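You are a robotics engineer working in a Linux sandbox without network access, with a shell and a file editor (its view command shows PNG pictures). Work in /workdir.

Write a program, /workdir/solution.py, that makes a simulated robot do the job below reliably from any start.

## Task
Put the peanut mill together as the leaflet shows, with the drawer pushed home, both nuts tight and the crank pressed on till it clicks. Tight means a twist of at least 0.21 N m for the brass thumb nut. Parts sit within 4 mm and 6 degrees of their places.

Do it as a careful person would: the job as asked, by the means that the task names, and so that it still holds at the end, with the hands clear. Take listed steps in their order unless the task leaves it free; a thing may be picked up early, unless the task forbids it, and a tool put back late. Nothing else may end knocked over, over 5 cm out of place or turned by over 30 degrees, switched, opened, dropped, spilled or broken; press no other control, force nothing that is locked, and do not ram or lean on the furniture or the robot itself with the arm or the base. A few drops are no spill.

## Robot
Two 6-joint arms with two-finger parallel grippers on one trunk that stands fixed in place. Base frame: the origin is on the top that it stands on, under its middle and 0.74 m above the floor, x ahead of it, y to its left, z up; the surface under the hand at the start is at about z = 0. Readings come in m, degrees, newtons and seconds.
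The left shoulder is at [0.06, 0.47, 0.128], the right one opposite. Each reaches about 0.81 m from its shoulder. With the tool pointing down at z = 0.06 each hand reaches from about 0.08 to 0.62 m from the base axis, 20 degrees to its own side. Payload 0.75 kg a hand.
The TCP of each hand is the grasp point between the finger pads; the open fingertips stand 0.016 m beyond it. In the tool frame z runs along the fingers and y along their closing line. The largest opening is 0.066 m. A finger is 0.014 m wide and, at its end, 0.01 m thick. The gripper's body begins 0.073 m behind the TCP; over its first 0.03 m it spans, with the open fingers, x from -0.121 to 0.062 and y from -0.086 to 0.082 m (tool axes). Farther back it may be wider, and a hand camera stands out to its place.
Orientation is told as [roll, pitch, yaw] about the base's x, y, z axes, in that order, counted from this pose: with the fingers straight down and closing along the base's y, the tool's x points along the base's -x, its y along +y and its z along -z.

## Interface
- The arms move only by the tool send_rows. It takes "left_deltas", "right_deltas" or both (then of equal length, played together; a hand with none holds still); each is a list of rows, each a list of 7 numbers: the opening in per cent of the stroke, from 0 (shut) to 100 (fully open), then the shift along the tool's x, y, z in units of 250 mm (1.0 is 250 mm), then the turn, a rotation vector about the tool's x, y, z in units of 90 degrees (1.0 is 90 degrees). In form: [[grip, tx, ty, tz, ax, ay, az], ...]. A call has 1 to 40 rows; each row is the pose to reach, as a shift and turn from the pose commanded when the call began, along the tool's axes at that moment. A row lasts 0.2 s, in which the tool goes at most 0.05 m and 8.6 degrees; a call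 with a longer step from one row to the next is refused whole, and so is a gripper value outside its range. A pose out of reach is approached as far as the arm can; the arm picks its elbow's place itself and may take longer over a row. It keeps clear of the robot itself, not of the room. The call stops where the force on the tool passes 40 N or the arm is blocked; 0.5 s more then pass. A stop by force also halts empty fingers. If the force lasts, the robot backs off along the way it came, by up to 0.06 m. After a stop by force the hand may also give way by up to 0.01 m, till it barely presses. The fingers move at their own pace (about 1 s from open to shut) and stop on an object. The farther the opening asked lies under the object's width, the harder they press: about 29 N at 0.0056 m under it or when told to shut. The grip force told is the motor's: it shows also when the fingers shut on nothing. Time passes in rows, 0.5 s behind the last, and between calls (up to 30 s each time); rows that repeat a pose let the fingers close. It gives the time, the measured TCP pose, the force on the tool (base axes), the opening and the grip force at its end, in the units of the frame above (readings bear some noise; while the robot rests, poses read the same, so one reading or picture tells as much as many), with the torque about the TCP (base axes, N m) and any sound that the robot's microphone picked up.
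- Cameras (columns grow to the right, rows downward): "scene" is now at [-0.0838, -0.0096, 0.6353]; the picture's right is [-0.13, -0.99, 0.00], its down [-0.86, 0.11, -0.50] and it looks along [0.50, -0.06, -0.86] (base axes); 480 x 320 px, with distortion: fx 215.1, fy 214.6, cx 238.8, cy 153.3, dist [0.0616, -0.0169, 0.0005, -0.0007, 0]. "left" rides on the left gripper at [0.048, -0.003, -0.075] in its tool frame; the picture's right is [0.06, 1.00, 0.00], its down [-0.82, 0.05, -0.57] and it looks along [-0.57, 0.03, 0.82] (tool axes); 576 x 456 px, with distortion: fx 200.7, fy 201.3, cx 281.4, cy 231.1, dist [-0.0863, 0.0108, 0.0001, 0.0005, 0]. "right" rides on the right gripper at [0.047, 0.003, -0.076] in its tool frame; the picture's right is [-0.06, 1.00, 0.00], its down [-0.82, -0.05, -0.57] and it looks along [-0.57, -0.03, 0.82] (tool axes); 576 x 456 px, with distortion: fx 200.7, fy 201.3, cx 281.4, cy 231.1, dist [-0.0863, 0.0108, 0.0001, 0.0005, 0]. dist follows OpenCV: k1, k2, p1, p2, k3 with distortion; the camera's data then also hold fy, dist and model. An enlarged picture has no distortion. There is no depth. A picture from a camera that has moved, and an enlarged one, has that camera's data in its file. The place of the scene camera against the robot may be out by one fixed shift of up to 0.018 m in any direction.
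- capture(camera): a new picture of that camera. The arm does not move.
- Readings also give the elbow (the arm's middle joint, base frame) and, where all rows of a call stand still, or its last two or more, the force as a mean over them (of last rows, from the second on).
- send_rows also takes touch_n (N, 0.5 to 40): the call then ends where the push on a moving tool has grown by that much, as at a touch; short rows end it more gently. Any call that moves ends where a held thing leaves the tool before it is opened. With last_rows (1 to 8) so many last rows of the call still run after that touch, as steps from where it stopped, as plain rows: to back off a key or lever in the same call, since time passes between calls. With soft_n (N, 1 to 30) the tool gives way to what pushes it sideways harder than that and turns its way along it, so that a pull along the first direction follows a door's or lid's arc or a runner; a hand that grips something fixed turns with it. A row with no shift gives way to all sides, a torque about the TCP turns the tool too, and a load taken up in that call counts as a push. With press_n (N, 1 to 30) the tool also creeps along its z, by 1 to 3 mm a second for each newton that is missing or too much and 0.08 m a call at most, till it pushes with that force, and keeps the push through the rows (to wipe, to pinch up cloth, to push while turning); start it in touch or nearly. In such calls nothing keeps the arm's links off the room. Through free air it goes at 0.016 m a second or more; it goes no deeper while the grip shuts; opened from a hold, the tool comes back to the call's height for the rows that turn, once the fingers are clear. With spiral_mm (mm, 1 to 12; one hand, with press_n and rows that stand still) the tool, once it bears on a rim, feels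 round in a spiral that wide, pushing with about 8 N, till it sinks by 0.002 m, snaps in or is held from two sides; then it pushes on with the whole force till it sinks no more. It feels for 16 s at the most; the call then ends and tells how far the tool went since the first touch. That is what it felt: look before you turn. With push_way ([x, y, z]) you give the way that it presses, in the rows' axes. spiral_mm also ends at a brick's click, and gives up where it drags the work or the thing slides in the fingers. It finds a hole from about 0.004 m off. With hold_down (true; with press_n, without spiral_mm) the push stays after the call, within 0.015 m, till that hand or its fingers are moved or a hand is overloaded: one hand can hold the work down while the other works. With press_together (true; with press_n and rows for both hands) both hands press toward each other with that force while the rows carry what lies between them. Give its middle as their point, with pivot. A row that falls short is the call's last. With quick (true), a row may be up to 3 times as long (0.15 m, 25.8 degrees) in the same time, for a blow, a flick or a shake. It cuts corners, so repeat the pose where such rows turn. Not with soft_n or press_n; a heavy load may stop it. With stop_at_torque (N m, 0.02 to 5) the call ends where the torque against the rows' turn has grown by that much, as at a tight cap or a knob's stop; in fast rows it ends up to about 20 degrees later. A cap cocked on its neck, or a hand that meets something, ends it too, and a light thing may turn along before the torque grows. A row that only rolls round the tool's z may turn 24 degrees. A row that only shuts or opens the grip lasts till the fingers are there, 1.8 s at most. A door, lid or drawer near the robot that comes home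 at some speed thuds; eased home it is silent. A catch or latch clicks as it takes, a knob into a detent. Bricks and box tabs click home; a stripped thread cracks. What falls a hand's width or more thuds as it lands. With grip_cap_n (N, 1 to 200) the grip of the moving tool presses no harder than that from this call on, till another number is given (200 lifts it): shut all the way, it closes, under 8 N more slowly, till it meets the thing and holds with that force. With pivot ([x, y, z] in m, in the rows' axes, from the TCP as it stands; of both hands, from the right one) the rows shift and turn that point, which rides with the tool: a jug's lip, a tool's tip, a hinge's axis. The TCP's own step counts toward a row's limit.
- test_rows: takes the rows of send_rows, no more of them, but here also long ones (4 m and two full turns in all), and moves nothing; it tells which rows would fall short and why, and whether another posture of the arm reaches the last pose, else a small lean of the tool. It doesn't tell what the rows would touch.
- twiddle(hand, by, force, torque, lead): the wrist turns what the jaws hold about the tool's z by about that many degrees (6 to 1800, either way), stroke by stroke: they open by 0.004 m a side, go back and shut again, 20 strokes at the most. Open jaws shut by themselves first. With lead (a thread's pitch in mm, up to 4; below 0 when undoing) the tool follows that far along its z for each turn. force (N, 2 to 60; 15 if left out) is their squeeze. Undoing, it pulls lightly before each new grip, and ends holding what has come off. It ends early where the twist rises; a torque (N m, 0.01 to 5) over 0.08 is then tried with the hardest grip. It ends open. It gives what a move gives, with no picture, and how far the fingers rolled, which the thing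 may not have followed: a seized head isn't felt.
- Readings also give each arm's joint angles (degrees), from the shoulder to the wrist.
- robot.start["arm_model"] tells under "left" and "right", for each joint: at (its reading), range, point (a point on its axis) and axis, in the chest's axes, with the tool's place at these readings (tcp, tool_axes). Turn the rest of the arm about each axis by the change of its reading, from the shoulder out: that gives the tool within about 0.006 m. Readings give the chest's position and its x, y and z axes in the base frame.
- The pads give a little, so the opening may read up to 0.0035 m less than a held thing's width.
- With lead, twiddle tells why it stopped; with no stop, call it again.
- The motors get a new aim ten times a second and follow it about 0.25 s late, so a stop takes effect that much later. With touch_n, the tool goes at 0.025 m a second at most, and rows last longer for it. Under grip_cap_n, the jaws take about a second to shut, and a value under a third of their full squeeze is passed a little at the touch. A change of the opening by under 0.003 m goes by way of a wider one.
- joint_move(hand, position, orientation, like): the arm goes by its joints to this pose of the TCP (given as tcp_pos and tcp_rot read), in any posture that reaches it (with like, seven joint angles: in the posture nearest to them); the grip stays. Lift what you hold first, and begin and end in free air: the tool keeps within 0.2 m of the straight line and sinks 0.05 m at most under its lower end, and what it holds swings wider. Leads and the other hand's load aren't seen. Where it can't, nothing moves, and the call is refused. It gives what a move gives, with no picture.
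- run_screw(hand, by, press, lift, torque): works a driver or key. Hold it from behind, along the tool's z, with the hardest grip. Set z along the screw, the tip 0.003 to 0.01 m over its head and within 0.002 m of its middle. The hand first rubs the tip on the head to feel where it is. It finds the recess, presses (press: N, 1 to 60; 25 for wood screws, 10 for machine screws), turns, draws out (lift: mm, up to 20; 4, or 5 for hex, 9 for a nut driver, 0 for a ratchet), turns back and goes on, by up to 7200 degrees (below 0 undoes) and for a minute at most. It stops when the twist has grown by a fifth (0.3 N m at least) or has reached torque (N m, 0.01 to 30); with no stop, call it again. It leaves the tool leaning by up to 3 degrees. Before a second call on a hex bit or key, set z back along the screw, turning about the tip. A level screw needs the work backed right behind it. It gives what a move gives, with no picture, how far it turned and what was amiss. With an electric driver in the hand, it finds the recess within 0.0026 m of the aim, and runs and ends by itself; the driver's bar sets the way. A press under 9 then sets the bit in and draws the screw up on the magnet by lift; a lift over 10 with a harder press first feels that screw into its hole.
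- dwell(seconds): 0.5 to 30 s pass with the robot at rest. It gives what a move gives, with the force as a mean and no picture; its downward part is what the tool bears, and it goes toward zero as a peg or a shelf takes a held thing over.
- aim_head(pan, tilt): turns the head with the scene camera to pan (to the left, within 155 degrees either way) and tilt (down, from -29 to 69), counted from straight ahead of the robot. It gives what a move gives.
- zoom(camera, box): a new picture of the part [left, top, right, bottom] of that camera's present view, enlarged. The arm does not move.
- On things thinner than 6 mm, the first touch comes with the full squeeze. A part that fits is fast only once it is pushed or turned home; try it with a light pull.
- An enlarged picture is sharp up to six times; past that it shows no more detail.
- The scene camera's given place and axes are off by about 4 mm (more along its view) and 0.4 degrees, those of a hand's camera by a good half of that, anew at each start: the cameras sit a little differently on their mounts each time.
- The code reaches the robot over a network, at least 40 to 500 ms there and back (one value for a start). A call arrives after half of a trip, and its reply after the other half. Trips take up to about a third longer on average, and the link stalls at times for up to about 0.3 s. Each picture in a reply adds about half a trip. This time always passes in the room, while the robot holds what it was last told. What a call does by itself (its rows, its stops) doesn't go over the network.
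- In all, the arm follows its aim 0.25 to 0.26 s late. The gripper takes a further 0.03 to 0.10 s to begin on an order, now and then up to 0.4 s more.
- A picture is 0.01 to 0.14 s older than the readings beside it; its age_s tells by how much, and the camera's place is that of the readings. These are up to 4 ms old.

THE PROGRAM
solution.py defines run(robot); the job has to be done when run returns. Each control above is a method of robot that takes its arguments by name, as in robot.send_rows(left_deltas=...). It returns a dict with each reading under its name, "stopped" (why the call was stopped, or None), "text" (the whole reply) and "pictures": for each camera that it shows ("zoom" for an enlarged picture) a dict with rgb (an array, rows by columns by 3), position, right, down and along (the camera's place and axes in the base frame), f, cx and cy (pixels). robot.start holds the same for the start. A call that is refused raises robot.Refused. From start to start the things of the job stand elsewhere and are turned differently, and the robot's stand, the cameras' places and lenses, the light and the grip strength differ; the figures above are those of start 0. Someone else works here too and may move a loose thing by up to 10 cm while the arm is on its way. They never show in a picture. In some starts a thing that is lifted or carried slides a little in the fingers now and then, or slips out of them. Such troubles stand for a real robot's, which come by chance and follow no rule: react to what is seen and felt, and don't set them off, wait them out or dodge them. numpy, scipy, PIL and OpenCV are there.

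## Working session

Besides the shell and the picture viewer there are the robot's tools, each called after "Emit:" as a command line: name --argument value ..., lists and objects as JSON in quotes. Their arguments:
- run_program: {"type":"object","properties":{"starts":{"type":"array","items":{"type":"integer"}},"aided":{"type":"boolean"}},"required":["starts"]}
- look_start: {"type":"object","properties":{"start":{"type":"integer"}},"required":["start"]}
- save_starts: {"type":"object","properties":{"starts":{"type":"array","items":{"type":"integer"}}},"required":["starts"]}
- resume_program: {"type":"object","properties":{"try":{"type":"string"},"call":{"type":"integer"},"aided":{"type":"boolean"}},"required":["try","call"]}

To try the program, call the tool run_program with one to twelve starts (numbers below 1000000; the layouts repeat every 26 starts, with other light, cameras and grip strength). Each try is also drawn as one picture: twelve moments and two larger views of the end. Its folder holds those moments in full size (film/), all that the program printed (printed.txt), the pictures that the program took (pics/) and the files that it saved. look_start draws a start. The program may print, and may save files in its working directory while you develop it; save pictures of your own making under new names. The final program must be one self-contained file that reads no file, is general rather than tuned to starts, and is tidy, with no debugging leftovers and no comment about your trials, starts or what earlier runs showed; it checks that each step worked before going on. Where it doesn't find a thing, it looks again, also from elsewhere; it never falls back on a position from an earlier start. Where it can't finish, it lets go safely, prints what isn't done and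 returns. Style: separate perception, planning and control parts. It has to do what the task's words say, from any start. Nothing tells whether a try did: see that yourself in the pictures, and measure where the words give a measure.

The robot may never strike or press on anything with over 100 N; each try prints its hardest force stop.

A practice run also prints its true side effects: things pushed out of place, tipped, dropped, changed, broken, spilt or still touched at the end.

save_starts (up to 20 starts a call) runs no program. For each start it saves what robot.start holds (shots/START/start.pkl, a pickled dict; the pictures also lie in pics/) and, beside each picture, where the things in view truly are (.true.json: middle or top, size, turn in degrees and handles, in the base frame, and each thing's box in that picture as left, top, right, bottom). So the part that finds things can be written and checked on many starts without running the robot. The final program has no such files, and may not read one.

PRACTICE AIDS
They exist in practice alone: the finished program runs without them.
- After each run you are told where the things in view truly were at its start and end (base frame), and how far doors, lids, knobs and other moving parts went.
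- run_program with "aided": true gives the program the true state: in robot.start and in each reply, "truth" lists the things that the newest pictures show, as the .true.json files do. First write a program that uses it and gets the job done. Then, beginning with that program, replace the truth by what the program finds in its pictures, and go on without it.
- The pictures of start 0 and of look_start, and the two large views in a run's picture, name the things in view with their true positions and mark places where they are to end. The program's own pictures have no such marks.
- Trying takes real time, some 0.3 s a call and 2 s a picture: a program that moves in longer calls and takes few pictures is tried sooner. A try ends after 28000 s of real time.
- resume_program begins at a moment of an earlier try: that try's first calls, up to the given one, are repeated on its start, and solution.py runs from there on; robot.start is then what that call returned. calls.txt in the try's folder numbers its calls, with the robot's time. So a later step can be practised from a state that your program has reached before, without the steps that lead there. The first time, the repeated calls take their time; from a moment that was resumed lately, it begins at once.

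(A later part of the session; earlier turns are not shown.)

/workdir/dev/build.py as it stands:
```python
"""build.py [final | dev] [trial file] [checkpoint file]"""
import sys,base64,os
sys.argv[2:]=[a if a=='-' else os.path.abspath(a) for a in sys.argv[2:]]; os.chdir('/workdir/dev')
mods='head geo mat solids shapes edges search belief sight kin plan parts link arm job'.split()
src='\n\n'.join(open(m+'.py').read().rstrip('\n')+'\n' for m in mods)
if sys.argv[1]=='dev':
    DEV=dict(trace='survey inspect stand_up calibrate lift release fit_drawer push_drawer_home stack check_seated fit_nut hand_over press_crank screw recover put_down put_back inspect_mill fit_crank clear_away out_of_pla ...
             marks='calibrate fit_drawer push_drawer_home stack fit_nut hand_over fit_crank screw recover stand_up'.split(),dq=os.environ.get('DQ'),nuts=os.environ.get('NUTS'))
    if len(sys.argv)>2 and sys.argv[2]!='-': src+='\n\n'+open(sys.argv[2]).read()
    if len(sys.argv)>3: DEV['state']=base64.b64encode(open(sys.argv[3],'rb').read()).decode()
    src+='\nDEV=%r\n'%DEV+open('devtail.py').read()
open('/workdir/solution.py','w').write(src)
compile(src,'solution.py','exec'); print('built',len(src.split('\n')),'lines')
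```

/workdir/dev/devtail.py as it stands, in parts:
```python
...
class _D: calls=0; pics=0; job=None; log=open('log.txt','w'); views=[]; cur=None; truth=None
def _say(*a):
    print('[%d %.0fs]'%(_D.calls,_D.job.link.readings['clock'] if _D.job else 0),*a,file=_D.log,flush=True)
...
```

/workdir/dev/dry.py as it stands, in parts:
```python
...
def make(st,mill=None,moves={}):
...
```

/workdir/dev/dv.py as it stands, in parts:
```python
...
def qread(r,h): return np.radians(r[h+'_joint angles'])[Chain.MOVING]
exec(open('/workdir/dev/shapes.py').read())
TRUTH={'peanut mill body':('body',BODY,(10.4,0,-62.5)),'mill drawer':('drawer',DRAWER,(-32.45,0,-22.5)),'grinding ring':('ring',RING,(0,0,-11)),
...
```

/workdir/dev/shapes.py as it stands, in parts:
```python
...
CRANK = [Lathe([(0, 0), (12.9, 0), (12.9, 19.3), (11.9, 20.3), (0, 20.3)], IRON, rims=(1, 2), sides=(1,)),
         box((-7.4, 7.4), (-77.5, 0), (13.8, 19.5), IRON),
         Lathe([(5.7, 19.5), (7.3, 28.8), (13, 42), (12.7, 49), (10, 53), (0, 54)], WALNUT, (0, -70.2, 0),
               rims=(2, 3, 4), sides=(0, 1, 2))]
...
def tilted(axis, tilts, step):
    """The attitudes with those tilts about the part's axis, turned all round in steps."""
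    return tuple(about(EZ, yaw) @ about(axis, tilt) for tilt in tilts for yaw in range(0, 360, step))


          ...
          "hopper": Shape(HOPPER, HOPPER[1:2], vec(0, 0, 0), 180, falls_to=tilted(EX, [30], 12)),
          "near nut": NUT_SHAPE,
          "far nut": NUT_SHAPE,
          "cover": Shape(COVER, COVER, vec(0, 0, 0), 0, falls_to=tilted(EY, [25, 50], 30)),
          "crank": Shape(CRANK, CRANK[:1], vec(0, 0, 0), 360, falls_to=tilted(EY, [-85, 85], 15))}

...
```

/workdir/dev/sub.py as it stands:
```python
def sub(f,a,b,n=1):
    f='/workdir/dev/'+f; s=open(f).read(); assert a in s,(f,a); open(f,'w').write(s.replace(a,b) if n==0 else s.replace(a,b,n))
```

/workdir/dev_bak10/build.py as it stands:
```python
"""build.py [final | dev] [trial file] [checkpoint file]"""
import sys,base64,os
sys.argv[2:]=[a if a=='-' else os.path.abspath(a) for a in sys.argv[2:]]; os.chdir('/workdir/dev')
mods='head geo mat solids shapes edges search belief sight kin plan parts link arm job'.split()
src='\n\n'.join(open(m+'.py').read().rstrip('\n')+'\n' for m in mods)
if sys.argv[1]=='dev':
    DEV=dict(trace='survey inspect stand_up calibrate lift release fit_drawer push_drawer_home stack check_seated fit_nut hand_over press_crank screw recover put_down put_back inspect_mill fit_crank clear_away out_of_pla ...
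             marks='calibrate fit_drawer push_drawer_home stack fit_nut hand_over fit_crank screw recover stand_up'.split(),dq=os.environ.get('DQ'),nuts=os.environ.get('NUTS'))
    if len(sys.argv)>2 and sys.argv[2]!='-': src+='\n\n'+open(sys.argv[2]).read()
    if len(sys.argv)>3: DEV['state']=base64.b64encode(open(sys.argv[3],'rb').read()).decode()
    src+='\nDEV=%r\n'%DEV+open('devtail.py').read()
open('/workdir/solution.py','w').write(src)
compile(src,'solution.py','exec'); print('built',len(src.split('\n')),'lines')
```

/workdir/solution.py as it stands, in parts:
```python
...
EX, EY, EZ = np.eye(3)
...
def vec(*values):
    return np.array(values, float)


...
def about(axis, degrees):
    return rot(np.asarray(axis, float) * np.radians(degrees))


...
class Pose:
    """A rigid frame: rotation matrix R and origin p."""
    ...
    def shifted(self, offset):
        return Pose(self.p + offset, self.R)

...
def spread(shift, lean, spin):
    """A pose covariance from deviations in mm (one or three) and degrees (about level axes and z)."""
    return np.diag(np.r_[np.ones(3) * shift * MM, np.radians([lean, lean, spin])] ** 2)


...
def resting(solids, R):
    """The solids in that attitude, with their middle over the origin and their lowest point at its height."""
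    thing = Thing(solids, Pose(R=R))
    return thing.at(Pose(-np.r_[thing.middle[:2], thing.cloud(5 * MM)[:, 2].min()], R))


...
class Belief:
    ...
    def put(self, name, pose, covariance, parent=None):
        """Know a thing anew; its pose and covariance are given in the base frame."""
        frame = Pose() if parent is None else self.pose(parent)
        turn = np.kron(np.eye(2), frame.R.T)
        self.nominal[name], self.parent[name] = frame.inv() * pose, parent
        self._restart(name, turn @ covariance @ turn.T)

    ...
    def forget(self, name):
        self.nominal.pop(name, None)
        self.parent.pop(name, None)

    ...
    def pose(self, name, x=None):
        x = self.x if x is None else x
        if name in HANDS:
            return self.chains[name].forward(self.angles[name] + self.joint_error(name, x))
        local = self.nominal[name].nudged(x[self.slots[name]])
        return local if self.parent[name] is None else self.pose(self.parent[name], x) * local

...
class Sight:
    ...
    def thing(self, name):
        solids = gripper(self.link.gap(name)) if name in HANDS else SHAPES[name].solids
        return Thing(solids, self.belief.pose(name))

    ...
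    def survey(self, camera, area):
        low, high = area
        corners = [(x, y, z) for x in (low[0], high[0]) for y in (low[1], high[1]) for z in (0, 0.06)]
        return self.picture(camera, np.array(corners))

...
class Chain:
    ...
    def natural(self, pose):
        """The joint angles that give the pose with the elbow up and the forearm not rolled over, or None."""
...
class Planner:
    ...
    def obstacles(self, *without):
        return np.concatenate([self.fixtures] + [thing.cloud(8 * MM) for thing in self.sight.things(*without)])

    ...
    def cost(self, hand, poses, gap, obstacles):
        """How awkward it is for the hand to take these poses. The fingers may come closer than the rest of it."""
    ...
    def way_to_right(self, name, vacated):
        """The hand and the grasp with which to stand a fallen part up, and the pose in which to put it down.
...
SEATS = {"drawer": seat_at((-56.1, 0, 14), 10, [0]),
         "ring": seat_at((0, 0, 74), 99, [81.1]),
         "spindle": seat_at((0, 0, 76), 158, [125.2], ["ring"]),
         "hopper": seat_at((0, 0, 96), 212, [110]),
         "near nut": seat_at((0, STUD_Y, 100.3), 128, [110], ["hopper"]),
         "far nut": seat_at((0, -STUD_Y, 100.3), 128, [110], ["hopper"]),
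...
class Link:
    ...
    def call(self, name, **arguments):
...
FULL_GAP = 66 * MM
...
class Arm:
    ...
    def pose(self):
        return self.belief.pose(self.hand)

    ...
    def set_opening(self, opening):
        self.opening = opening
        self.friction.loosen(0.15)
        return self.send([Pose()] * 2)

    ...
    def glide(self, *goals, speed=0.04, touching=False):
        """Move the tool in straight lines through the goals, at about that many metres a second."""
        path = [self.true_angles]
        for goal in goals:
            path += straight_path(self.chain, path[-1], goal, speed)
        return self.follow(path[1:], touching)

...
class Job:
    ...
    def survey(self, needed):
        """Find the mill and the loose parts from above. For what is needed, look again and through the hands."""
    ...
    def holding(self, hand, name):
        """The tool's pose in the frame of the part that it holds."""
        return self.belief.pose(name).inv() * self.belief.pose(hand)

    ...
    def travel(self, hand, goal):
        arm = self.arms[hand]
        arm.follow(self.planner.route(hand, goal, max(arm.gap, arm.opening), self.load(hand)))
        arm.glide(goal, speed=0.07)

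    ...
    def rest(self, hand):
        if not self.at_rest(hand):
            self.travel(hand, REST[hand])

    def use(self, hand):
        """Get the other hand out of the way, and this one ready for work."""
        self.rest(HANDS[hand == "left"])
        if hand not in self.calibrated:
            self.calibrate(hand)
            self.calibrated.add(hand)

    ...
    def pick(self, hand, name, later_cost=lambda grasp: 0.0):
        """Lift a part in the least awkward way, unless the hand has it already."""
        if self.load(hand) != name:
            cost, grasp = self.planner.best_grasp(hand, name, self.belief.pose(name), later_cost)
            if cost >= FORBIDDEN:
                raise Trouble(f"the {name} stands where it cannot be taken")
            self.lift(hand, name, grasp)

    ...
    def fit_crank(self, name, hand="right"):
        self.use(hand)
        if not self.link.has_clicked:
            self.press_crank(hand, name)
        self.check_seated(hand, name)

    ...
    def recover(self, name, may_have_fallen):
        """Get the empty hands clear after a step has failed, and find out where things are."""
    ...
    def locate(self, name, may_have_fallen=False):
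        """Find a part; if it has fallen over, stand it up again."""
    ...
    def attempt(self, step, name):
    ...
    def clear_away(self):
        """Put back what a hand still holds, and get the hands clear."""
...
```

```bash
cd /workdir/dev; python3 - <<'E'
from sub import sub
sub('shapes.py','360, falls_to=tilted(EY, [-85, 85], 15))}','360, falls_to=tilted(EY, [-88, 88], 15), proof=0.55)}')
E
cat > trial_crank.py <<'E'
def trial(robot):
    job=Job(robot); job.survey('drawer'); r=np.random.default_rng(int(abs(job.belief.pose('body').p[0])*1e7)); name='crank'; hand='right'
    def tr():
        job.link.call('capture',camera='scene'); return [((np.array(t['centre'])*1000).round().tolist(),t['yaw'],t['tilt']) for t in _D.truth if 'crank' in t['name']]
    for n in ('ring','spindle','hopper','cover'):
        job.attempt(job.stack,n); job.done.append(n)
    stand=Job.stand_up
    def stood(job,name):
        _say('DROP fallen',(job.sight.thing(name).middle*1000).round(),round(job.belief.pose(name).lean),tr()); stand(job,name); _say('DROP stood',tr())
    Job.stand_up=stood
    home=job.belief.pose(name); arm=job.arms[hand]
    for k in range(ROUNDS):
        try:
            job.use(hand); job.pick(hand,name)
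            for _ in range(40):
                place=Pose(home.p+vec(r.uniform(0,.03),r.uniform(0,.06),.03),about(EZ,r.uniform(-50,50))@home.R@about(EY,r.choice([-38,38]))); goal=place*job.holding(hand,name)
                if job.planner.cost(hand,[goal],.05,job.planner.obstacles(hand,name))<1: break
            job.travel(hand,goal); job.belief.forget(name); arm.set_opening(FULL_GAP); arm.glide(arm.pose.shifted(.06*EZ)); job.rest(hand)
            _say('DROP',tr())
            job.locate(name,True); _say('DROP believed',(job.sight.thing(name).middle*1000).round(),round(job.belief.pose(name).lean),tr())
        except Trouble as e:
            _say('DROP trouble',e,tr())
            try: job.recover(name,True)
            except Trouble as e: _say('DROP trouble again',e,tr()); return job.clear_away()
    job.fit_crank(name); _say('DROP fitted',tr()); job.clear_away()
ROUNDS=2
E
cd ..; cp solution.py /tmp/solution_bak10.py; cp solution.py dev_bak10/solution.py
export OMP_NUM_THREADS=1 OPENBLAS_NUM_THREADS=1; cat > /tmp/a.py <<'E'
import sys; sys.path.insert(0,"/workdir/dev"); from dry import *
job=make(1); b=job.belief; home=b.pose('cover').p; print(home,p6(b.pose('crank')))
for n in ('ring','spindle','hopper','cover','drawer','near nut','far nut'): b.put(n,b.pose('body')*SEATS[n].place,spread(1,1,1),'body')
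for yaw,tilt in eval(sys.argv[1]):
    t=resting(CRANK,about(EZ,yaw)@about(EY,tilt)); P=t.pose.shifted(vec(.083,-.22,.004)); b.put('crank',P,spread(1,1,1)); t0=time.time()
    try:
        h,g,pl=job.planner.way_to_right('crank',[home]); T=P*g.tool; T2=pl*g.tool
        print(yaw,tilt,h,'pen',g.penalty,'lean',round(180-T.lean),round(180-T2.lean),np.degrees(job.planner.chains[h].natural(T)).round(),np.degrees(job.planner.chains[h].natural(T2)).round(),'place lean',round(pl.lean),round(time.time()-t0),flush=True)
    except Trouble as e: print(yaw,tilt,e,flush=True)
E
(timeout 60 python3 /tmp/a.py "[(y,88) for y in (-30,0,30,-60,60,90,-90,180)]" > /tmp/o0 2>&1 &  timeout 60 python3 /tmp/a.py "[(y,-88) for y in (-30,0,30,-60,60,90,-90,180)]" > /tmp/o1 2>&1; wait); cat /tmp/o0 /tmp/o1; python3 dev/build.py dev dev/trial_crank.py
```

```text
[ 0.16 -0.2   0.  ] [  64.9 -240.1    4. ] [ 0.  0. -8.]
-30 88 right pen 0.0 lean 32 56 [ 50.  -8. 151.  42.  52.  49.] [107.   5. 143. -58.  70. 147.] place lean 0 6
0 88 right pen 0.0 lean 32 56 [ 54.   3. 138.  29.  63.  36.] [107.   5. 143. -58.  70. 147.] place lean 0 7
30 88 right pen 0.0 lean 32 56 [ 62.  12. 124.  17.  73.  22.] [107.   5. 143. -58.  70. 147.] place lean 0 6
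-60 88 right pen 0.0 lean 22 66 [ 73. -21. 158.  31.  32. 108.] [107.  19. 129. -47.  87. 155.] place lean 0 6
60 88 right pen 0.0 lean 22 66 [ 72.  11. 120.   5.  70.  10.] [107.  19. 129. -47.  87. 155.] place lean 0 9
90 88 right pen 0.0 lean 32 56 [ 81.  20. 111.  -5.  81.  -7.] [107.   5. 143. -58.  70. 147.] place lean 0 10
-90 88 right pen 8.0 lean 2 2 [ 77.  -0. 132.  -1.  50.  78.] [ 70.   8. 122.  -2.  51.  31.] place lean 88 6
180 88 right pen 0.0 lean 32 56 [111.   8. 129. -35.  60. -47.] [107.   5. 143. -58.  70. 147.] place lean 0 7
[ 0.16 -0.2   0.  ] [  64.9 -240.1    4. ] [ 0.  0. -8.]
-30 -88 right pen 0.0 lean 32 56 [111.   9. 129. -21.  70. -27.] [  32.    5.  142.   57.   70. -147.] place lean 0 7
0 -88 right pen 0.0 lean 32 56 [117.  -1. 143. -34.  59. -41.] [  32.    5.  142.   57.   70. -147.] place lean 0 7
30 -88 right pen 0.0 lean 22 66 [107. -16. 154. -33.  42. -78.] [  33.   20.  128.   47.   87. -155.] place lean 0 6
-60 -88 right pen 0.0 lean 22 66 [100.  10. 123.  -8.  69. -16.] [  33.   20.  128.   47.   87. -155.] place lean 0 9
60 -88 right pen 8.0 lean 2 2 [ 89.   1. 131.   1.  50. 118.] [ 77.   4. 128.  -0.  51.  87.] place lean 88 7
90 -88 right pen 8.0 lean 2 2 [ 92.  -1. 134.   0.  49.  92.] [ 77.   3. 128.  -1.  51.  77.] place lean 88 7
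-90 -88 right pen 8.0 lean 2 2 [  76.   -8.  142.    1.   44. -104.] [  62.   -0.  133.    1.   46. -119.] place lean 88 9
180 -88 right pen 0.0 lean 32 56 [ 62.  11. 125.  31.  64.  43.] [  32.    5.  142.   57.   70. -147.] place lean 0 7
built 2412 lines
```

Emit:
run_program --starts '[14,1]' --aided true

```text
start 14: the program ran to its end; ended at 991 s after 311 calls; force stops 0; side effects: none; picture: runs/056_start14/film.png
truly, at the start (base frame, m): peanut mill body middle [0.215, 0.056, 0.063], turned -102.0 degrees; mill drawer middle [0.206, 0.276, 0.027], turned -93.0 degrees; grinding ring middle [0.052, -0.17, 0.015], turned -90.0 degrees; grinding spindle middle [0.15, -0.32, 0.063], turned -90.0 degrees; mill hopper middle [0.25, -0.23, 0.032], turned -90.0 degrees; hopper cover middle [0.15, -0.2, 0.017], turned -90.0 degrees; brass thumb nut middle [0.091, 0.314, 0.013], turned -93.0 degrees; brass thumb nut middle [0.087, 0.25, 0.013], turned -93.0 degrees; mill crank middle [0.06, -0.287, 0.031], turned -90.0 degrees; peanut mill leaflet middle [0.47, 0.072, 0.133], turned -82.0 degrees; mill parts tray middle [0.15, -0.24, 0.017], turned -90.0 degrees; drawer tray middle [0.174, 0.277, 0.007], turned -93.0 degrees; large pastry sheet middle [0.444, -0.42, 0.016]; blue pastry board middle [0.48, -0.42, 0.008], turned -90.0 degrees
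truly, at the end (base frame, m): peanut mill body middle [0.215, 0.056, 0.063], turned -102.0 degrees; mill drawer middle [0.206, 0.276, 0.027], turned -93.0 degrees; grinding spindle middle [0.224, 0.054, 0.135], turned 158.0 degrees; mill hopper middle [0.224, 0.055, 0.124], turned -103.0 degrees; hopper cover middle [0.224, 0.055, 0.158], turned -28.0 degrees; brass thumb nut middle [0.091, 0.314, 0.013], turned -93.0 degrees; brass thumb nut middle [0.087, 0.25, 0.013], turned -93.0 degrees; mill crank middle [0.218, 0.019, 0.207], turned -101.0 degrees; large pastry sheet middle [0.444, -0.42, 0.016]; finished pastry roll middle [0.465, 0.44, 0.014], turned -87.0 degrees; drawer tray middle [0.174, 0.277, 0.007], turned -93.0 degrees; blue pastry board middle [0.48, -0.42, 0.008], turned -90.0 degrees; mill parts tray middle [0.15, -0.24, 0.017], turned -90.0 degrees; small brown tray middle [0.495, 0.44, 0.011], turned -90.0 degrees; finished pastry roll middle [0.523, 0.44, 0.014], turned -94.0 degrees; peanut mill leaflet middle [0.47, 0.072, 0.133], turned -82.0 degrees

start 1: the program ran to its end; ended at 968 s after 317 calls; force stops 0; side effects: none; picture: runs/056_start1/film.png
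truly, at the start (base frame, m): peanut mill body middle [0.236, 0.06, 0.063], turned -77.0 degrees; mill drawer middle [0.214, 0.291, 0.027], turned -85.0 degrees; grinding ring middle [0.067, -0.158, 0.015], turned -98.0 degrees; grinding spindle middle [0.144, -0.32, 0.063], turned -98.0 degrees; mill hopper middle [0.255, -0.244, 0.032], turned -98.0 degrees; hopper cover middle [0.16, -0.201, 0.017], turned -98.0 degrees; brass thumb nut middle [0.095, 0.313, 0.013], turned -85.0 degrees; brass thumb nut middle [0.1, 0.249, 0.013], turned -85.0 degrees; mill crank middle [0.06, -0.275, 0.031], turned -98.0 degrees; peanut mill leaflet middle [0.453, 0.084, 0.133], turned -90.0 degrees; mill parts tray middle [0.155, -0.241, 0.017], turned -98.0 degrees; large pastry sheet middle [0.444, -0.42, 0.016]; drawer tray middle [0.182, 0.288, 0.007], turned -85.0 degrees; blue pastry board middle [0.48, -0.42, 0.008], turned -90.0 degrees
truly, at the end (base frame, m): peanut mill body middle [0.236, 0.06, 0.063], turned -77.0 degrees; mill drawer middle [0.214, 0.291, 0.027], turned -85.0 degrees; grinding ring middle [0.245, 0.062, 0.085], turned -27.0 degrees; grinding spindle middle [0.245, 0.061, 0.135], turned 153.0 degrees; mill hopper middle [0.246, 0.062, 0.124], turned -77.0 degrees; hopper cover middle [0.246, 0.061, 0.158], turned -27.0 degrees; brass thumb nut middle [0.095, 0.313, 0.013], turned -85.0 degrees; brass thumb nut middle [0.1, 0.249, 0.013], turned -85.0 degrees; mill crank middle [0.254, 0.025, 0.206], turned -76.0 degrees; large pastry sheet middle [0.444, -0.42, 0.016]; finished pastry roll middle [0.465, 0.44, 0.014], turned -87.0 degrees; drawer tray middle [0.182, 0.288, 0.007], turned -85.0 degrees; mill parts tray middle [0.155, -0.24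, 0.017], turned -98.0 degrees; blue pastry board middle [0.48, -0.42, 0.008], turned -90.0 degrees; small brown tray middle [0.495, 0.44, 0.011], turned -90.0 degrees; finished pastry roll middle [0.523, 0.44, 0.014], turned -94.0 degrees
```

```bash
cd /workdir; for s in 14 1; do echo == $s; grep -a 'DROP\|!!!\|apart\|righting\|Error\|real time' runs/056_start$s/log.txt | cut -c1-220; cat runs/056_start$s/printed.txt; done; ls -l --time-style=full-iso runs/056_start*/log.txt runs/056_start*/film.png runs/056_start*/solution.py
```

```text
== 14
[53 148s] !!! trouble in lift : the hopper is not where it was
[53 148s] !!! trouble in stack : the hopper is not where it was
[142 370s] DROP [([81.0, -243.0, 26.0], -78.0, 11)]
[148 414s]  apart crank [  77. -241.   31.] 0.74/10 0.39/14 0.34/19 0.16/86
[149 414s] DROP believed [  79. -245.   27.] 10 [([81.0, -243.0, 26.0], -78.0, 11)]
[164 452s] DROP [([84.0, -247.0, 18.0], -32.0, 81)]
[179 500s]  apart crank [218.  16. 205.] 0.29/5 0.21/4 0.20/1
[183 537s]  apart crank [  84. -247.   18.] 0.69/82 0.32/23 0.21/89
[184 537s] DROP fallen [  86. -248.   20.] 81 [([84.0, -247.0, 18.0], -32.0, 81)]
[184 537s]  righting right [ 86.  -0. 133.   5.  55. 115.] [ 81.   5. 126.  -3.  57.  76.] [ 108.  -183.1   16.1] [ 68.3 -58.   76.8]
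[192 565s] !!! trouble in lift : the right arm was stopped: stopped in row 7 (right hand): the held thing left the tool; the commanded pose is now the measured one
[192 565s] !!! trouble in stand_up : the right arm was stopped: stopped in row 7 (right hand): the held thing left the tool; the commanded pose is now the measured one
[193 565s] DROP trouble the right arm was stopped: stopped in row 7 (right hand): the held thing left the tool; the commanded pose is now the measured one [([80.0, -244.0, 18.0], -34.0, 81)]
[213 630s]  apart crank [218.  16. 205.] 0.26/5 0.23/4 0.21/4
[217 668s]  apart crank [  81. -244.   18.] 0.69/81 0.68/80 0.35/24 0.23/91
[218 668s] DROP fallen [  82. -246.   19.] 80 [([80.0, -244.0, 18.0], -34.0, 81)]
[218 668s]  righting right [ 86.   1. 132.   6.  56. 117.] [ 81.   6. 125.  -3.  59.  78.] [ 108.5 -182.2   16. ] [ 66.5 -57.5  75.2]
[237 717s] DROP stood [([149.0, -202.0, 18.0], 3.0, 81)]
[252 774s]  apart crank [218.  15. 205.] 0.26/5 0.24/5 0.19/1
[256 811s]  apart crank [ 148. -202.   18.] 0.73/81 0.72/82 0.45/22 0.45/21 0.11/103
[257 811s] DROP fallen [ 147. -204.   16.] 81 [([149.0, -202.0, 18.0], 3.0, 81)]
[257 811s]  righting right [ 53.  -9. 147.  32.  28. 113.] [  33.    6.  145.   60.   71. -151.] [ 173.1 -177.5    3.3] [  0.    0.  -44.9]
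[278 886s] DROP stood [([148.0, -202.0, 26.0], -136.0, 11)]
[284 928s]  apart crank [ 148. -212.   18.] 0.75/10 0.36/90 0.35/80 0.34/89 0.21/64
[309 980s] DROP fitted [([218.0, 19.0, 207.0], -101.0, 1)]
[311 991s] real time 1675
== 1
[132 320s] DROP [([101.0, -249.0, 18.0], -134.0, 81)]
[147 380s]  apart crank [255.  26. 205.] 0.27/6 0.24/5 0.23/1
[151 418s]  apart crank [  96. -247.   18.] 0.74/81 0.74/81 0.73/81 0.33/4 0.24/81
[152 418s] DROP fallen [  97. -248.   19.] 80 [([101.0, -249.0, 18.0], -134.0, 81)]
[152 418s]  righting right [ 84.   1. 132.  -9.  54.  44.] [ 77.   8. 121. -12.  53.  18.] [ 158.1 -158.3   16.5] [ 19.7  78.4 -16.9]
[171 462s] DROP stood [([166.0, -202.0, 18.0], -114.0, 81)]
[186 514s]  apart crank [255.  26. 205.] 0.23/5 0.22/5 0.16/4
[190 551s]  apart crank [ 160. -200.   18.] 0.69/79 0.62/86 0.31/0 0.28/100 0.26/100
[191 551s] DROP fallen [ 159. -202.   19.] 79 [([166.0, -202.0, 18.0], -114.0, 81)]
[191 551s]  righting right [ 47.  -1. 136.  26.  54.  55.] [106.   5. 143. -59.  70. 148.] [ 159.3 -166.9    3.8] [0.  0.  4.4]
[210 605s] DROP stood [([163.0, -204.0, 26.0], -84.0, 11)]
[216 650s]  apart crank [ 162. -203.   32.] 0.85/10 0.84/9 0.52/23 0.35/80 0.35/70 0.33/72 0.32/80
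[217 650s] DROP believed [ 164. -206.   28.] 10 [([163.0, -204.0, 26.0], -84.0, 11)]
[236 692s] DROP [([49.0, -225.0, 18.0], -63.0, 81)]
[251 749s]  apart crank [255.  26. 205.] 0.26/5 0.24/4 0.24/4
[255 787s]  apart crank [  58. -226.   18.] 0.81/81 0.81/81 0.40/12
[256 787s] DROP fallen [  59. -225.   21.] 81 [([49.0, -225.0, 18.0], -63.0, 81)]
[256 787s]  righting right [116. -15. 152. -31.  47. -70.] [  31.    7.  142.   58.   72. -150.] [ 186.  -176.2    3.8] [  0.    0.  -42.7]
[279 853s] DROP stood [([158.0, -201.0, 26.0], -135.0, 11)]
[285 895s]  apart crank [ 155. -203.   30.] 0.80/10 0.40/76 0.39/84 0.37/89 0.23/92 0.20/66
[286 895s] DROP believed [ 159. -203.   28.] 10 [([158.0, -201.0, 26.0], -135.0, 11)]
[315 957s] DROP fitted [([254.0, 25.0, 206.0], -76.0, 1)]
[317 968s] real time 1638
-rw-r--r-- 1 agent agent 1528821 1970-01-01 00:00:00.000000000 +0000 runs/056_start1/film.png
-rw-r--r-- 1 agent agent   51688 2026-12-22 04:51:37.790606817 +0000 runs/056_start1/log.txt
-rw-r--r-- 1 agent agent  120516 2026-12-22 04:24:17.926725996 +0000 runs/056_start1/solution.py
-rw-r--r-- 1 agent agent 1520616 1970-01-01 00:00:00.000000000 +0000 runs/056_start14/film.png
-rw-r--r-- 1 agent agent   52753 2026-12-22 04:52:14.119458894 +0000 runs/056_start14/log.txt
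-rw-r--r-- 1 agent agent  120516 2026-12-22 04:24:17.030239788 +0000 runs/056_start14/solution.py
```

```bash
cd /workdir/dev; python3 - <<'E'
from sub import sub
sub('shapes.py','[-88, 88], 15), proof=0.55)}','[-82, 82], 15), proof=0.55)}')
E
cd ..; python3 dev/build.py final; diff solution.py /tmp/solution_bak10.py; awk 'length>120' solution.py | wc -l; cp -r dev dev_bak11; cp solution.py dev_bak11/solution.py; ls -l --time-style=full-iso runs/055_start*/solution.py runs/055_start*/printed.txt runs/055_start*/calls.txt; grep -n -B2 -A3 'class Shape:' -A8 solution.py | head -20
```

```text
built 2245 lines
383c383
<           "crank": Shape(CRANK, CRANK[:1], vec(0, 0, 0), 360, falls_to=tilted(EY, [-82, 82], 15), proof=0.55)}
---
>           "crank": Shape(CRANK, CRANK[:1], vec(0, 0, 0), 360, falls_to=tilted(EY, [-85, 85], 15))}
0
-rw-r--r-- 1 agent agent   5552 1970-01-01 00:00:00.000000000 +0000 runs/055_start13/calls.txt
-rw-r--r-- 1 agent agent     26 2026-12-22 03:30:49.158439712 +0000 runs/055_start13/printed.txt
-rw-r--r-- 1 agent agent 109461 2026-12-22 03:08:08.346492404 +0000 runs/055_start13/solution.py
-rw-r--r-- 1 agent agent  11851 1970-01-01 00:00:00.000000000 +0000 runs/055_start14/calls.txt
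-rw-r--r-- 1 agent agent     56 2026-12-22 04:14:11.026529383 +0000 runs/055_start14/printed.txt
-rw-r--r-- 1 agent agent 109461 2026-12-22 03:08:09.608938999 +0000 runs/055_start14/solution.py
-rw-r--r-- 1 agent agent   5903 1970-01-01 00:00:00.000000000 +0000 runs/055_start15/calls.txt
-rw-r--r-- 1 agent agent     26 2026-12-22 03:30:29.226439025 +0000 runs/055_start15/printed.txt
-rw-r--r-- 1 agent agent 109461 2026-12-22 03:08:08.669559919 +0000 runs/055_start15/solution.py
-rw-r--r-- 1 agent agent   5809 1970-01-01 00:00:00.000000000 +0000 runs/055_start16/calls.txt
-rw-r--r-- 1 agent agent     26 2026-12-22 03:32:17.318442750 +0000 runs/055_start16/printed.txt
-rw-r--r-- 1 agent agent 109461 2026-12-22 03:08:09.469016103 +0000 runs/055_start16/solution.py
347-
348-@dataclass
349:class Shape:
350-    """A part's solids and what a search needs.
351-
352-    That is a round mark on it, the turn after which it looks the same, and the attitudes that a fall may leave it in.
353-    It is best measured with pixels no finer than its grain, which blurs a knurl. Its proof is the share of its outline
354-    that nothing else on the table is likely to match.
355-    """
356-    solids: list
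357-    mark: list
```

Emit:
run_program --starts '[17,18,19,20,21]'

```text
start 17: the program ran to its end; ended at 1282 s after 358 calls; force stops 0; side effects: none; picture: runs/057_start17/film.png
truly, at the start (base frame, m): peanut mill body middle [0.234, 0.042, 0.063], turned -80.0 degrees; mill drawer middle [0.178, 0.28, 0.027], turned -96.0 degrees; grinding ring middle [0.095, -0.17, 0.015], turned -91.0 degrees; grinding spindle middle [0.191, -0.322, 0.063], turned -91.0 degrees; mill hopper middle [0.292, -0.234, 0.032], turned -91.0 degrees; hopper cover middle [0.193, -0.202, 0.017], turned -91.0 degrees; brass thumb nut middle [0.065, 0.324, 0.013], turned -96.0 degrees; brass thumb nut middle [0.058, 0.26, 0.013], turned -96.0 degrees; mill crank middle [0.101, -0.287, 0.031], turned -91.0 degrees; peanut mill leaflet middle [0.514, 0.006, 0.133], turned -90.0 degrees; mill parts tray middle [0.192, -0.242, 0.017], turned -91.0 degrees; drawer tray middle [0.146, 0.283, 0.007], turned -96.0 degrees; large pastry sheet middle [0.444, -0.42, 0.016]; blue pastry board middle [0.48, -0.42, 0.008], turned -90.0 degrees
truly, at the end (base frame, m): peanut mill body middle [0.234, 0.042, 0.063], turned -80.0 degrees; mill drawer middle [0.221, 0.042, 0.037], turned -80.0 degrees; grinding ring middle [0.245, 0.044, 0.085], turned -20.0 degrees; grinding spindle middle [0.244, 0.044, 0.135], turned -140.0 degrees; mill hopper middle [0.244, 0.045, 0.123], turned -80.0 degrees; hopper cover middle [0.244, 0.044, 0.158], turned -20.0 degrees; brass thumb nut middle [0.258, -0.037, 0.11], turned -78.0 degrees; brass thumb nut middle [0.229, 0.125, 0.11], turned -173.0 degrees; mill crank middle [0.251, 0.008, 0.206], turned -79.0 degrees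; large pastry sheet middle [0.444, -0.42, 0.016]; finished pastry roll middle [0.465, 0.44, 0.014], turned -87.0 degrees; mill parts tray middle [0.192, -0.242, 0.017], turned -91.0 degrees; blue pastry board middle [0.48, -0.42, 0.008], turned -90.0 degrees; drawer tray middle [0.146, 0.283, 0.007], turned -96.0 degrees; small brown tray middle [0.495, 0.44, 0.011], turned -90.0 degrees; finished pastry roll middle [0.523, 0.44, 0.014], turned -94.0 degrees
The mill is put together.

start 18: the program ran to its end; ended at 966 s after 328 calls; force stops 0; side effects: none; picture: runs/057_start18/film.png
truly, at the start (base frame, m): peanut mill body middle [0.223, 0.069, 0.063], turned -83.0 degrees; mill drawer middle [0.249, 0.322, 0.027], turned -93.0 degrees; grinding ring middle [0.043, -0.16, 0.015], turned -89.0 degrees; grinding spindle middle [0.143, -0.309, 0.063], turned -89.0 degrees; mill hopper middle [0.242, -0.217, 0.032], turned -89.0 degrees; hopper cover middle [0.141, -0.189, 0.017], turned -89.0 degrees; brass thumb nut middle [0.134, 0.36, 0.013], turned -93.0 degrees; brass thumb nut middle [0.131, 0.296, 0.013], turned -93.0 degrees; mill crank middle [0.053, -0.277, 0.031], turned -89.0 degrees; peanut mill leaflet middle [0.493, 0.081, 0.133], turned -84.0 degrees; mill parts tray middle [0.142, -0.229, 0.017], turned -89.0 degrees; large pastry sheet middle [0.444, -0.42, 0.016]; drawer tray middle [0.217, 0.324, 0.007], turned -93.0 degrees; blue pastry board middle [0.48, -0.42, 0.008], turned -90.0 degrees
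truly, at the end (base frame, m): peanut mill body middle [0.223, 0.069, 0.063], turned -83.0 degrees; mill drawer middle [0.211, 0.069, 0.037], turned -83.0 degrees; grinding ring middle [0.233, 0.071, 0.085], turned -17.0 degrees; grinding spindle middle [0.234, 0.07, 0.135], turned -168.0 degrees; mill hopper middle [0.234, 0.071, 0.124], turned -83.0 degrees; hopper cover middle [0.234, 0.07, 0.158], turned -13.0 degrees; brass thumb nut middle [0.243, -0.011, 0.11], turned -34.0 degrees; brass thumb nut middle [0.224, 0.152, 0.11], turned -89.0 degrees; mill crank middle [0.238, 0.033, 0.206], turned -84.0 degrees; drawer tray middle [0.217, 0.324, 0.007], turned -93.0 degrees; large pastry sheet middle [0.444, -0.42, 0.016]; finished pastry roll middle [0.465, 0.44, 0.014], turned -87.0 degrees; blue pastry board middle [0.48, -0.42, 0.008], turned -90.0 degrees; small brown tray middle [0.495, 0.44, 0.011], turned -90.0 degrees; mill parts tray middle [0.142, -0.229, 0.017], turned -89.0 degrees; finished pastry roll middle [0.523, 0.44, 0.014], turned -94.0 degrees
The mill is put together.

start 19: the program ran to its end; ended at 976 s after 281 calls; force stops 0; side effects: none; picture: runs/057_start19/film.png
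truly, at the start (base frame, m): peanut mill body middle [0.235, 0.044, 0.063], turned -79.0 degrees; mill drawer middle [0.154, 0.29, 0.027], turned -85.0 degrees; grinding ring middle [0.06, -0.168, 0.015], turned -94.0 degrees; grinding spindle middle [0.148, -0.324, 0.063], turned -94.0 degrees; mill hopper middle [0.254, -0.241, 0.032], turned -94.0 degrees; hopper cover middle [0.156, -0.204, 0.017], turned -94.0 degrees; brass thumb nut middle [0.035, 0.313, 0.013], turned -85.0 degrees; brass thumb nut middle [0.04, 0.249, 0.013], turned -85.0 degrees; mill crank middle [0.06, -0.285, 0.031], turned -94.0 degrees; peanut mill leaflet middle [0.508, -0.037, 0.133], turned -88.0 degrees; mill parts tray middle [0.153, -0.244, 0.017], turned -94.0 degrees; large pastry sheet middle [0.444, -0.42, 0.016]; blue pastry board middle [0.48, -0.42, 0.008], turned -90.0 degrees; drawer tray middle [0.122, 0.287, 0.007], turned -85.0 degrees
truly, at the end (base frame, m): peanut mill body middle [0.235, 0.044, 0.063], turned -79.0 degrees; mill drawer middle [0.223, 0.043, 0.037], turned -79.0 degrees; grinding ring middle [0.245, 0.047, 0.085], turned -23.0 degrees; grinding spindle middle [0.245, 0.046, 0.135], turned 150.0 degrees; mill hopper middle [0.246, 0.047, 0.123], turned -79.0 degrees; hopper cover middle [0.244, 0.046, 0.158], turned -24.0 degrees; brass thumb nut middle [0.261, -0.034, 0.11], turned 154.0 degrees; brass thumb nut middle [0.229, 0.126, 0.11], turned -154.0 degrees; mill crank middle [0.252, 0.01, 0.206], turned -77.0 degrees; large pastry sheet middle [0.444, -0.42, 0.016]; finished pastry roll middle [0.465, 0.44, 0.014], turned -87.0 degrees; mill parts tray middle [0.153, -0.244, 0.017], turned -94.0 degrees; blue pastry board middle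 [0.48, -0.42, 0.008], turned -90.0 degrees; small brown tray middle [0.495, 0.44, 0.011], turned -90.0 degrees; drawer tray middle [0.122, 0.287, 0.007], turned -85.0 degrees; finished pastry roll middle [0.523, 0.44, 0.014], turned -94.0 degrees
The mill is put together.

start 20: the program ran to its end; ended at 954 s after 306 calls; force stops 0; side effects: none; picture: runs/057_start20/film.png
truly, at the start (base frame, m): peanut mill body middle [0.218, 0.063, 0.063], turned -100.0 degrees; mill drawer middle [0.24, 0.277, 0.027], turned -90.0 degrees; grinding ring middle [0.089, -0.166, 0.015], turned -93.0 degrees; grinding spindle middle [0.181, -0.32, 0.063], turned -93.0 degrees; mill hopper middle [0.285, -0.235, 0.032], turned -93.0 degrees; hopper cover middle [0.186, -0.2, 0.017], turned -93.0 degrees; brass thumb nut middle [0.123, 0.309, 0.013], turned -90.0 degrees; brass thumb nut middle [0.123, 0.245, 0.013], turned -90.0 degrees; mill crank middle [0.092, -0.283, 0.031], turned -93.0 degrees; finished pastry roll middle [0.465, 0.44, 0.014], turned -87.0 degrees; small brown tray middle [0.495, 0.44, 0.011], turned -90.0 degrees; finished pastry roll middle [0.523, 0.44, 0.014], turned -94.0 degrees; large pastry sheet middle [0.444, -0.42, 0.016]; mill parts tray middle [0.184, -0.24, 0.017], turned -93.0 degrees; blue pastry board middle [0.48, -0.42, 0.008], turned -90.0 degrees; drawer tray middle [0.208, 0.277, 0.007], turned -90.0 degrees
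truly, at the end (base frame, m): peanut mill body middle [0.218, 0.063, 0.063], turned -99.0 degrees; mill drawer middle [0.206, 0.066, 0.037], turned -99.0 degrees; grinding ring middle [0.227, 0.061, 0.085], turned -19.0 degrees; grinding spindle middle [0.228, 0.061, 0.135], turned -138.0 degrees; mill hopper middle [0.227, 0.061, 0.124], turned -99.0 degrees; hopper cover middle [0.228, 0.062, 0.158], turned -19.0 degrees; brass thumb nut middle [0.214, -0.019, 0.11], turned -75.0 degrees; brass thumb nut middle [0.241, 0.142, 0.11], turned -178.0 degrees; mill crank middle [0.223, 0.026, 0.207], turned -99.0 degrees; large pastry sheet middle [0.444, -0.42, 0.016]; finished pastry roll middle [0.465, 0.44, 0.014], turned -87.0 degrees; drawer tray middle [0.208, 0.277, 0.007], turned -90.0 degrees; mill parts tray middle [0.184, -0.24, 0.017], turned -93.0 degrees; blue pastry board middle [0.48, -0.42, 0.008], turned -90.0 degrees; small brown tray middle [0.495, 0.44, 0.011], turned -90.0 degrees; finished pastry roll middle [0.523, 0.44, 0.014], turned -94.0 degrees
The mill is put together.

start 21: the program ran to its end; ended at 580 s after 182 calls; force stops 0; side effects: none; picture: runs/057_start21/film.png
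truly, at the start (base frame, m): peanut mill body middle [0.22, 0.036, 0.063], turned -82.0 degrees; mill drawer middle [0.201, 0.296, 0.027], turned -101.0 degrees; grinding ring middle [0.052, -0.17, 0.015], turned -90.0 degrees; grinding spindle middle [0.15, -0.32, 0.063], turned -90.0 degrees; mill hopper middle [0.25, -0.23, 0.032], turned -90.0 degrees; hopper cover middle [0.15, -0.2, 0.017], turned -90.0 degrees; brass thumb nut middle [0.093, 0.351, 0.013], turned -101.0 degrees; brass thumb nut middle [0.08, 0.288, 0.013], turned -101.0 degrees; mill crank middle [0.06, -0.287, 0.031], turned -90.0 degrees; peanut mill leaflet middle [0.509, 0.046, 0.133], turned -94.0 degrees; mill parts tray middle [0.15, -0.24, 0.017], turned -90.0 degrees; large pastry sheet middle [0.444, -0.42, 0.016]; drawer tray middle [0.17, 0.302, 0.007], turned -101.0 degrees; blue pastry board middle [0.48, -0.42, 0.008], turned -90.0 degrees
truly, at the end (base frame, m): peanut mill body middle [0.22, 0.036, 0.063], turned -82.0 degrees; mill drawer middle [0.208, 0.033, 0.037], turned -82.0 degrees; grinding ring middle [0.229, 0.036, 0.085], turned -13.0 degrees; grinding spindle middle [0.23, 0.037, 0.135], turned 43.0 degrees; mill hopper middle [0.231, 0.038, 0.124], turned -82.0 degrees; hopper cover middle [0.15, -0.2, 0.017], turned -90.0 degrees; brass thumb nut middle [0.094, -0.028, 0.009], turned -71.0 degrees; mill crank middle [0.06, -0.287, 0.031], turned -90.0 degrees; mill parts tray middle [0.15, -0.24, 0.017], turned -90.0 degrees; large pastry sheet middle [0.444, -0.42, 0.016]; blue pastry board middle [0.48, -0.42, 0.008], turned -90.0 degrees; drawer tray middle [0.17, 0.302, 0.007], turned -101.0 degrees; peanut mill leaflet middle [0.509, 0.046, 0.133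], turned -94.0 degrees
Stopped: a pose is out of reach. Not fitted: far nut, cover, crank
```

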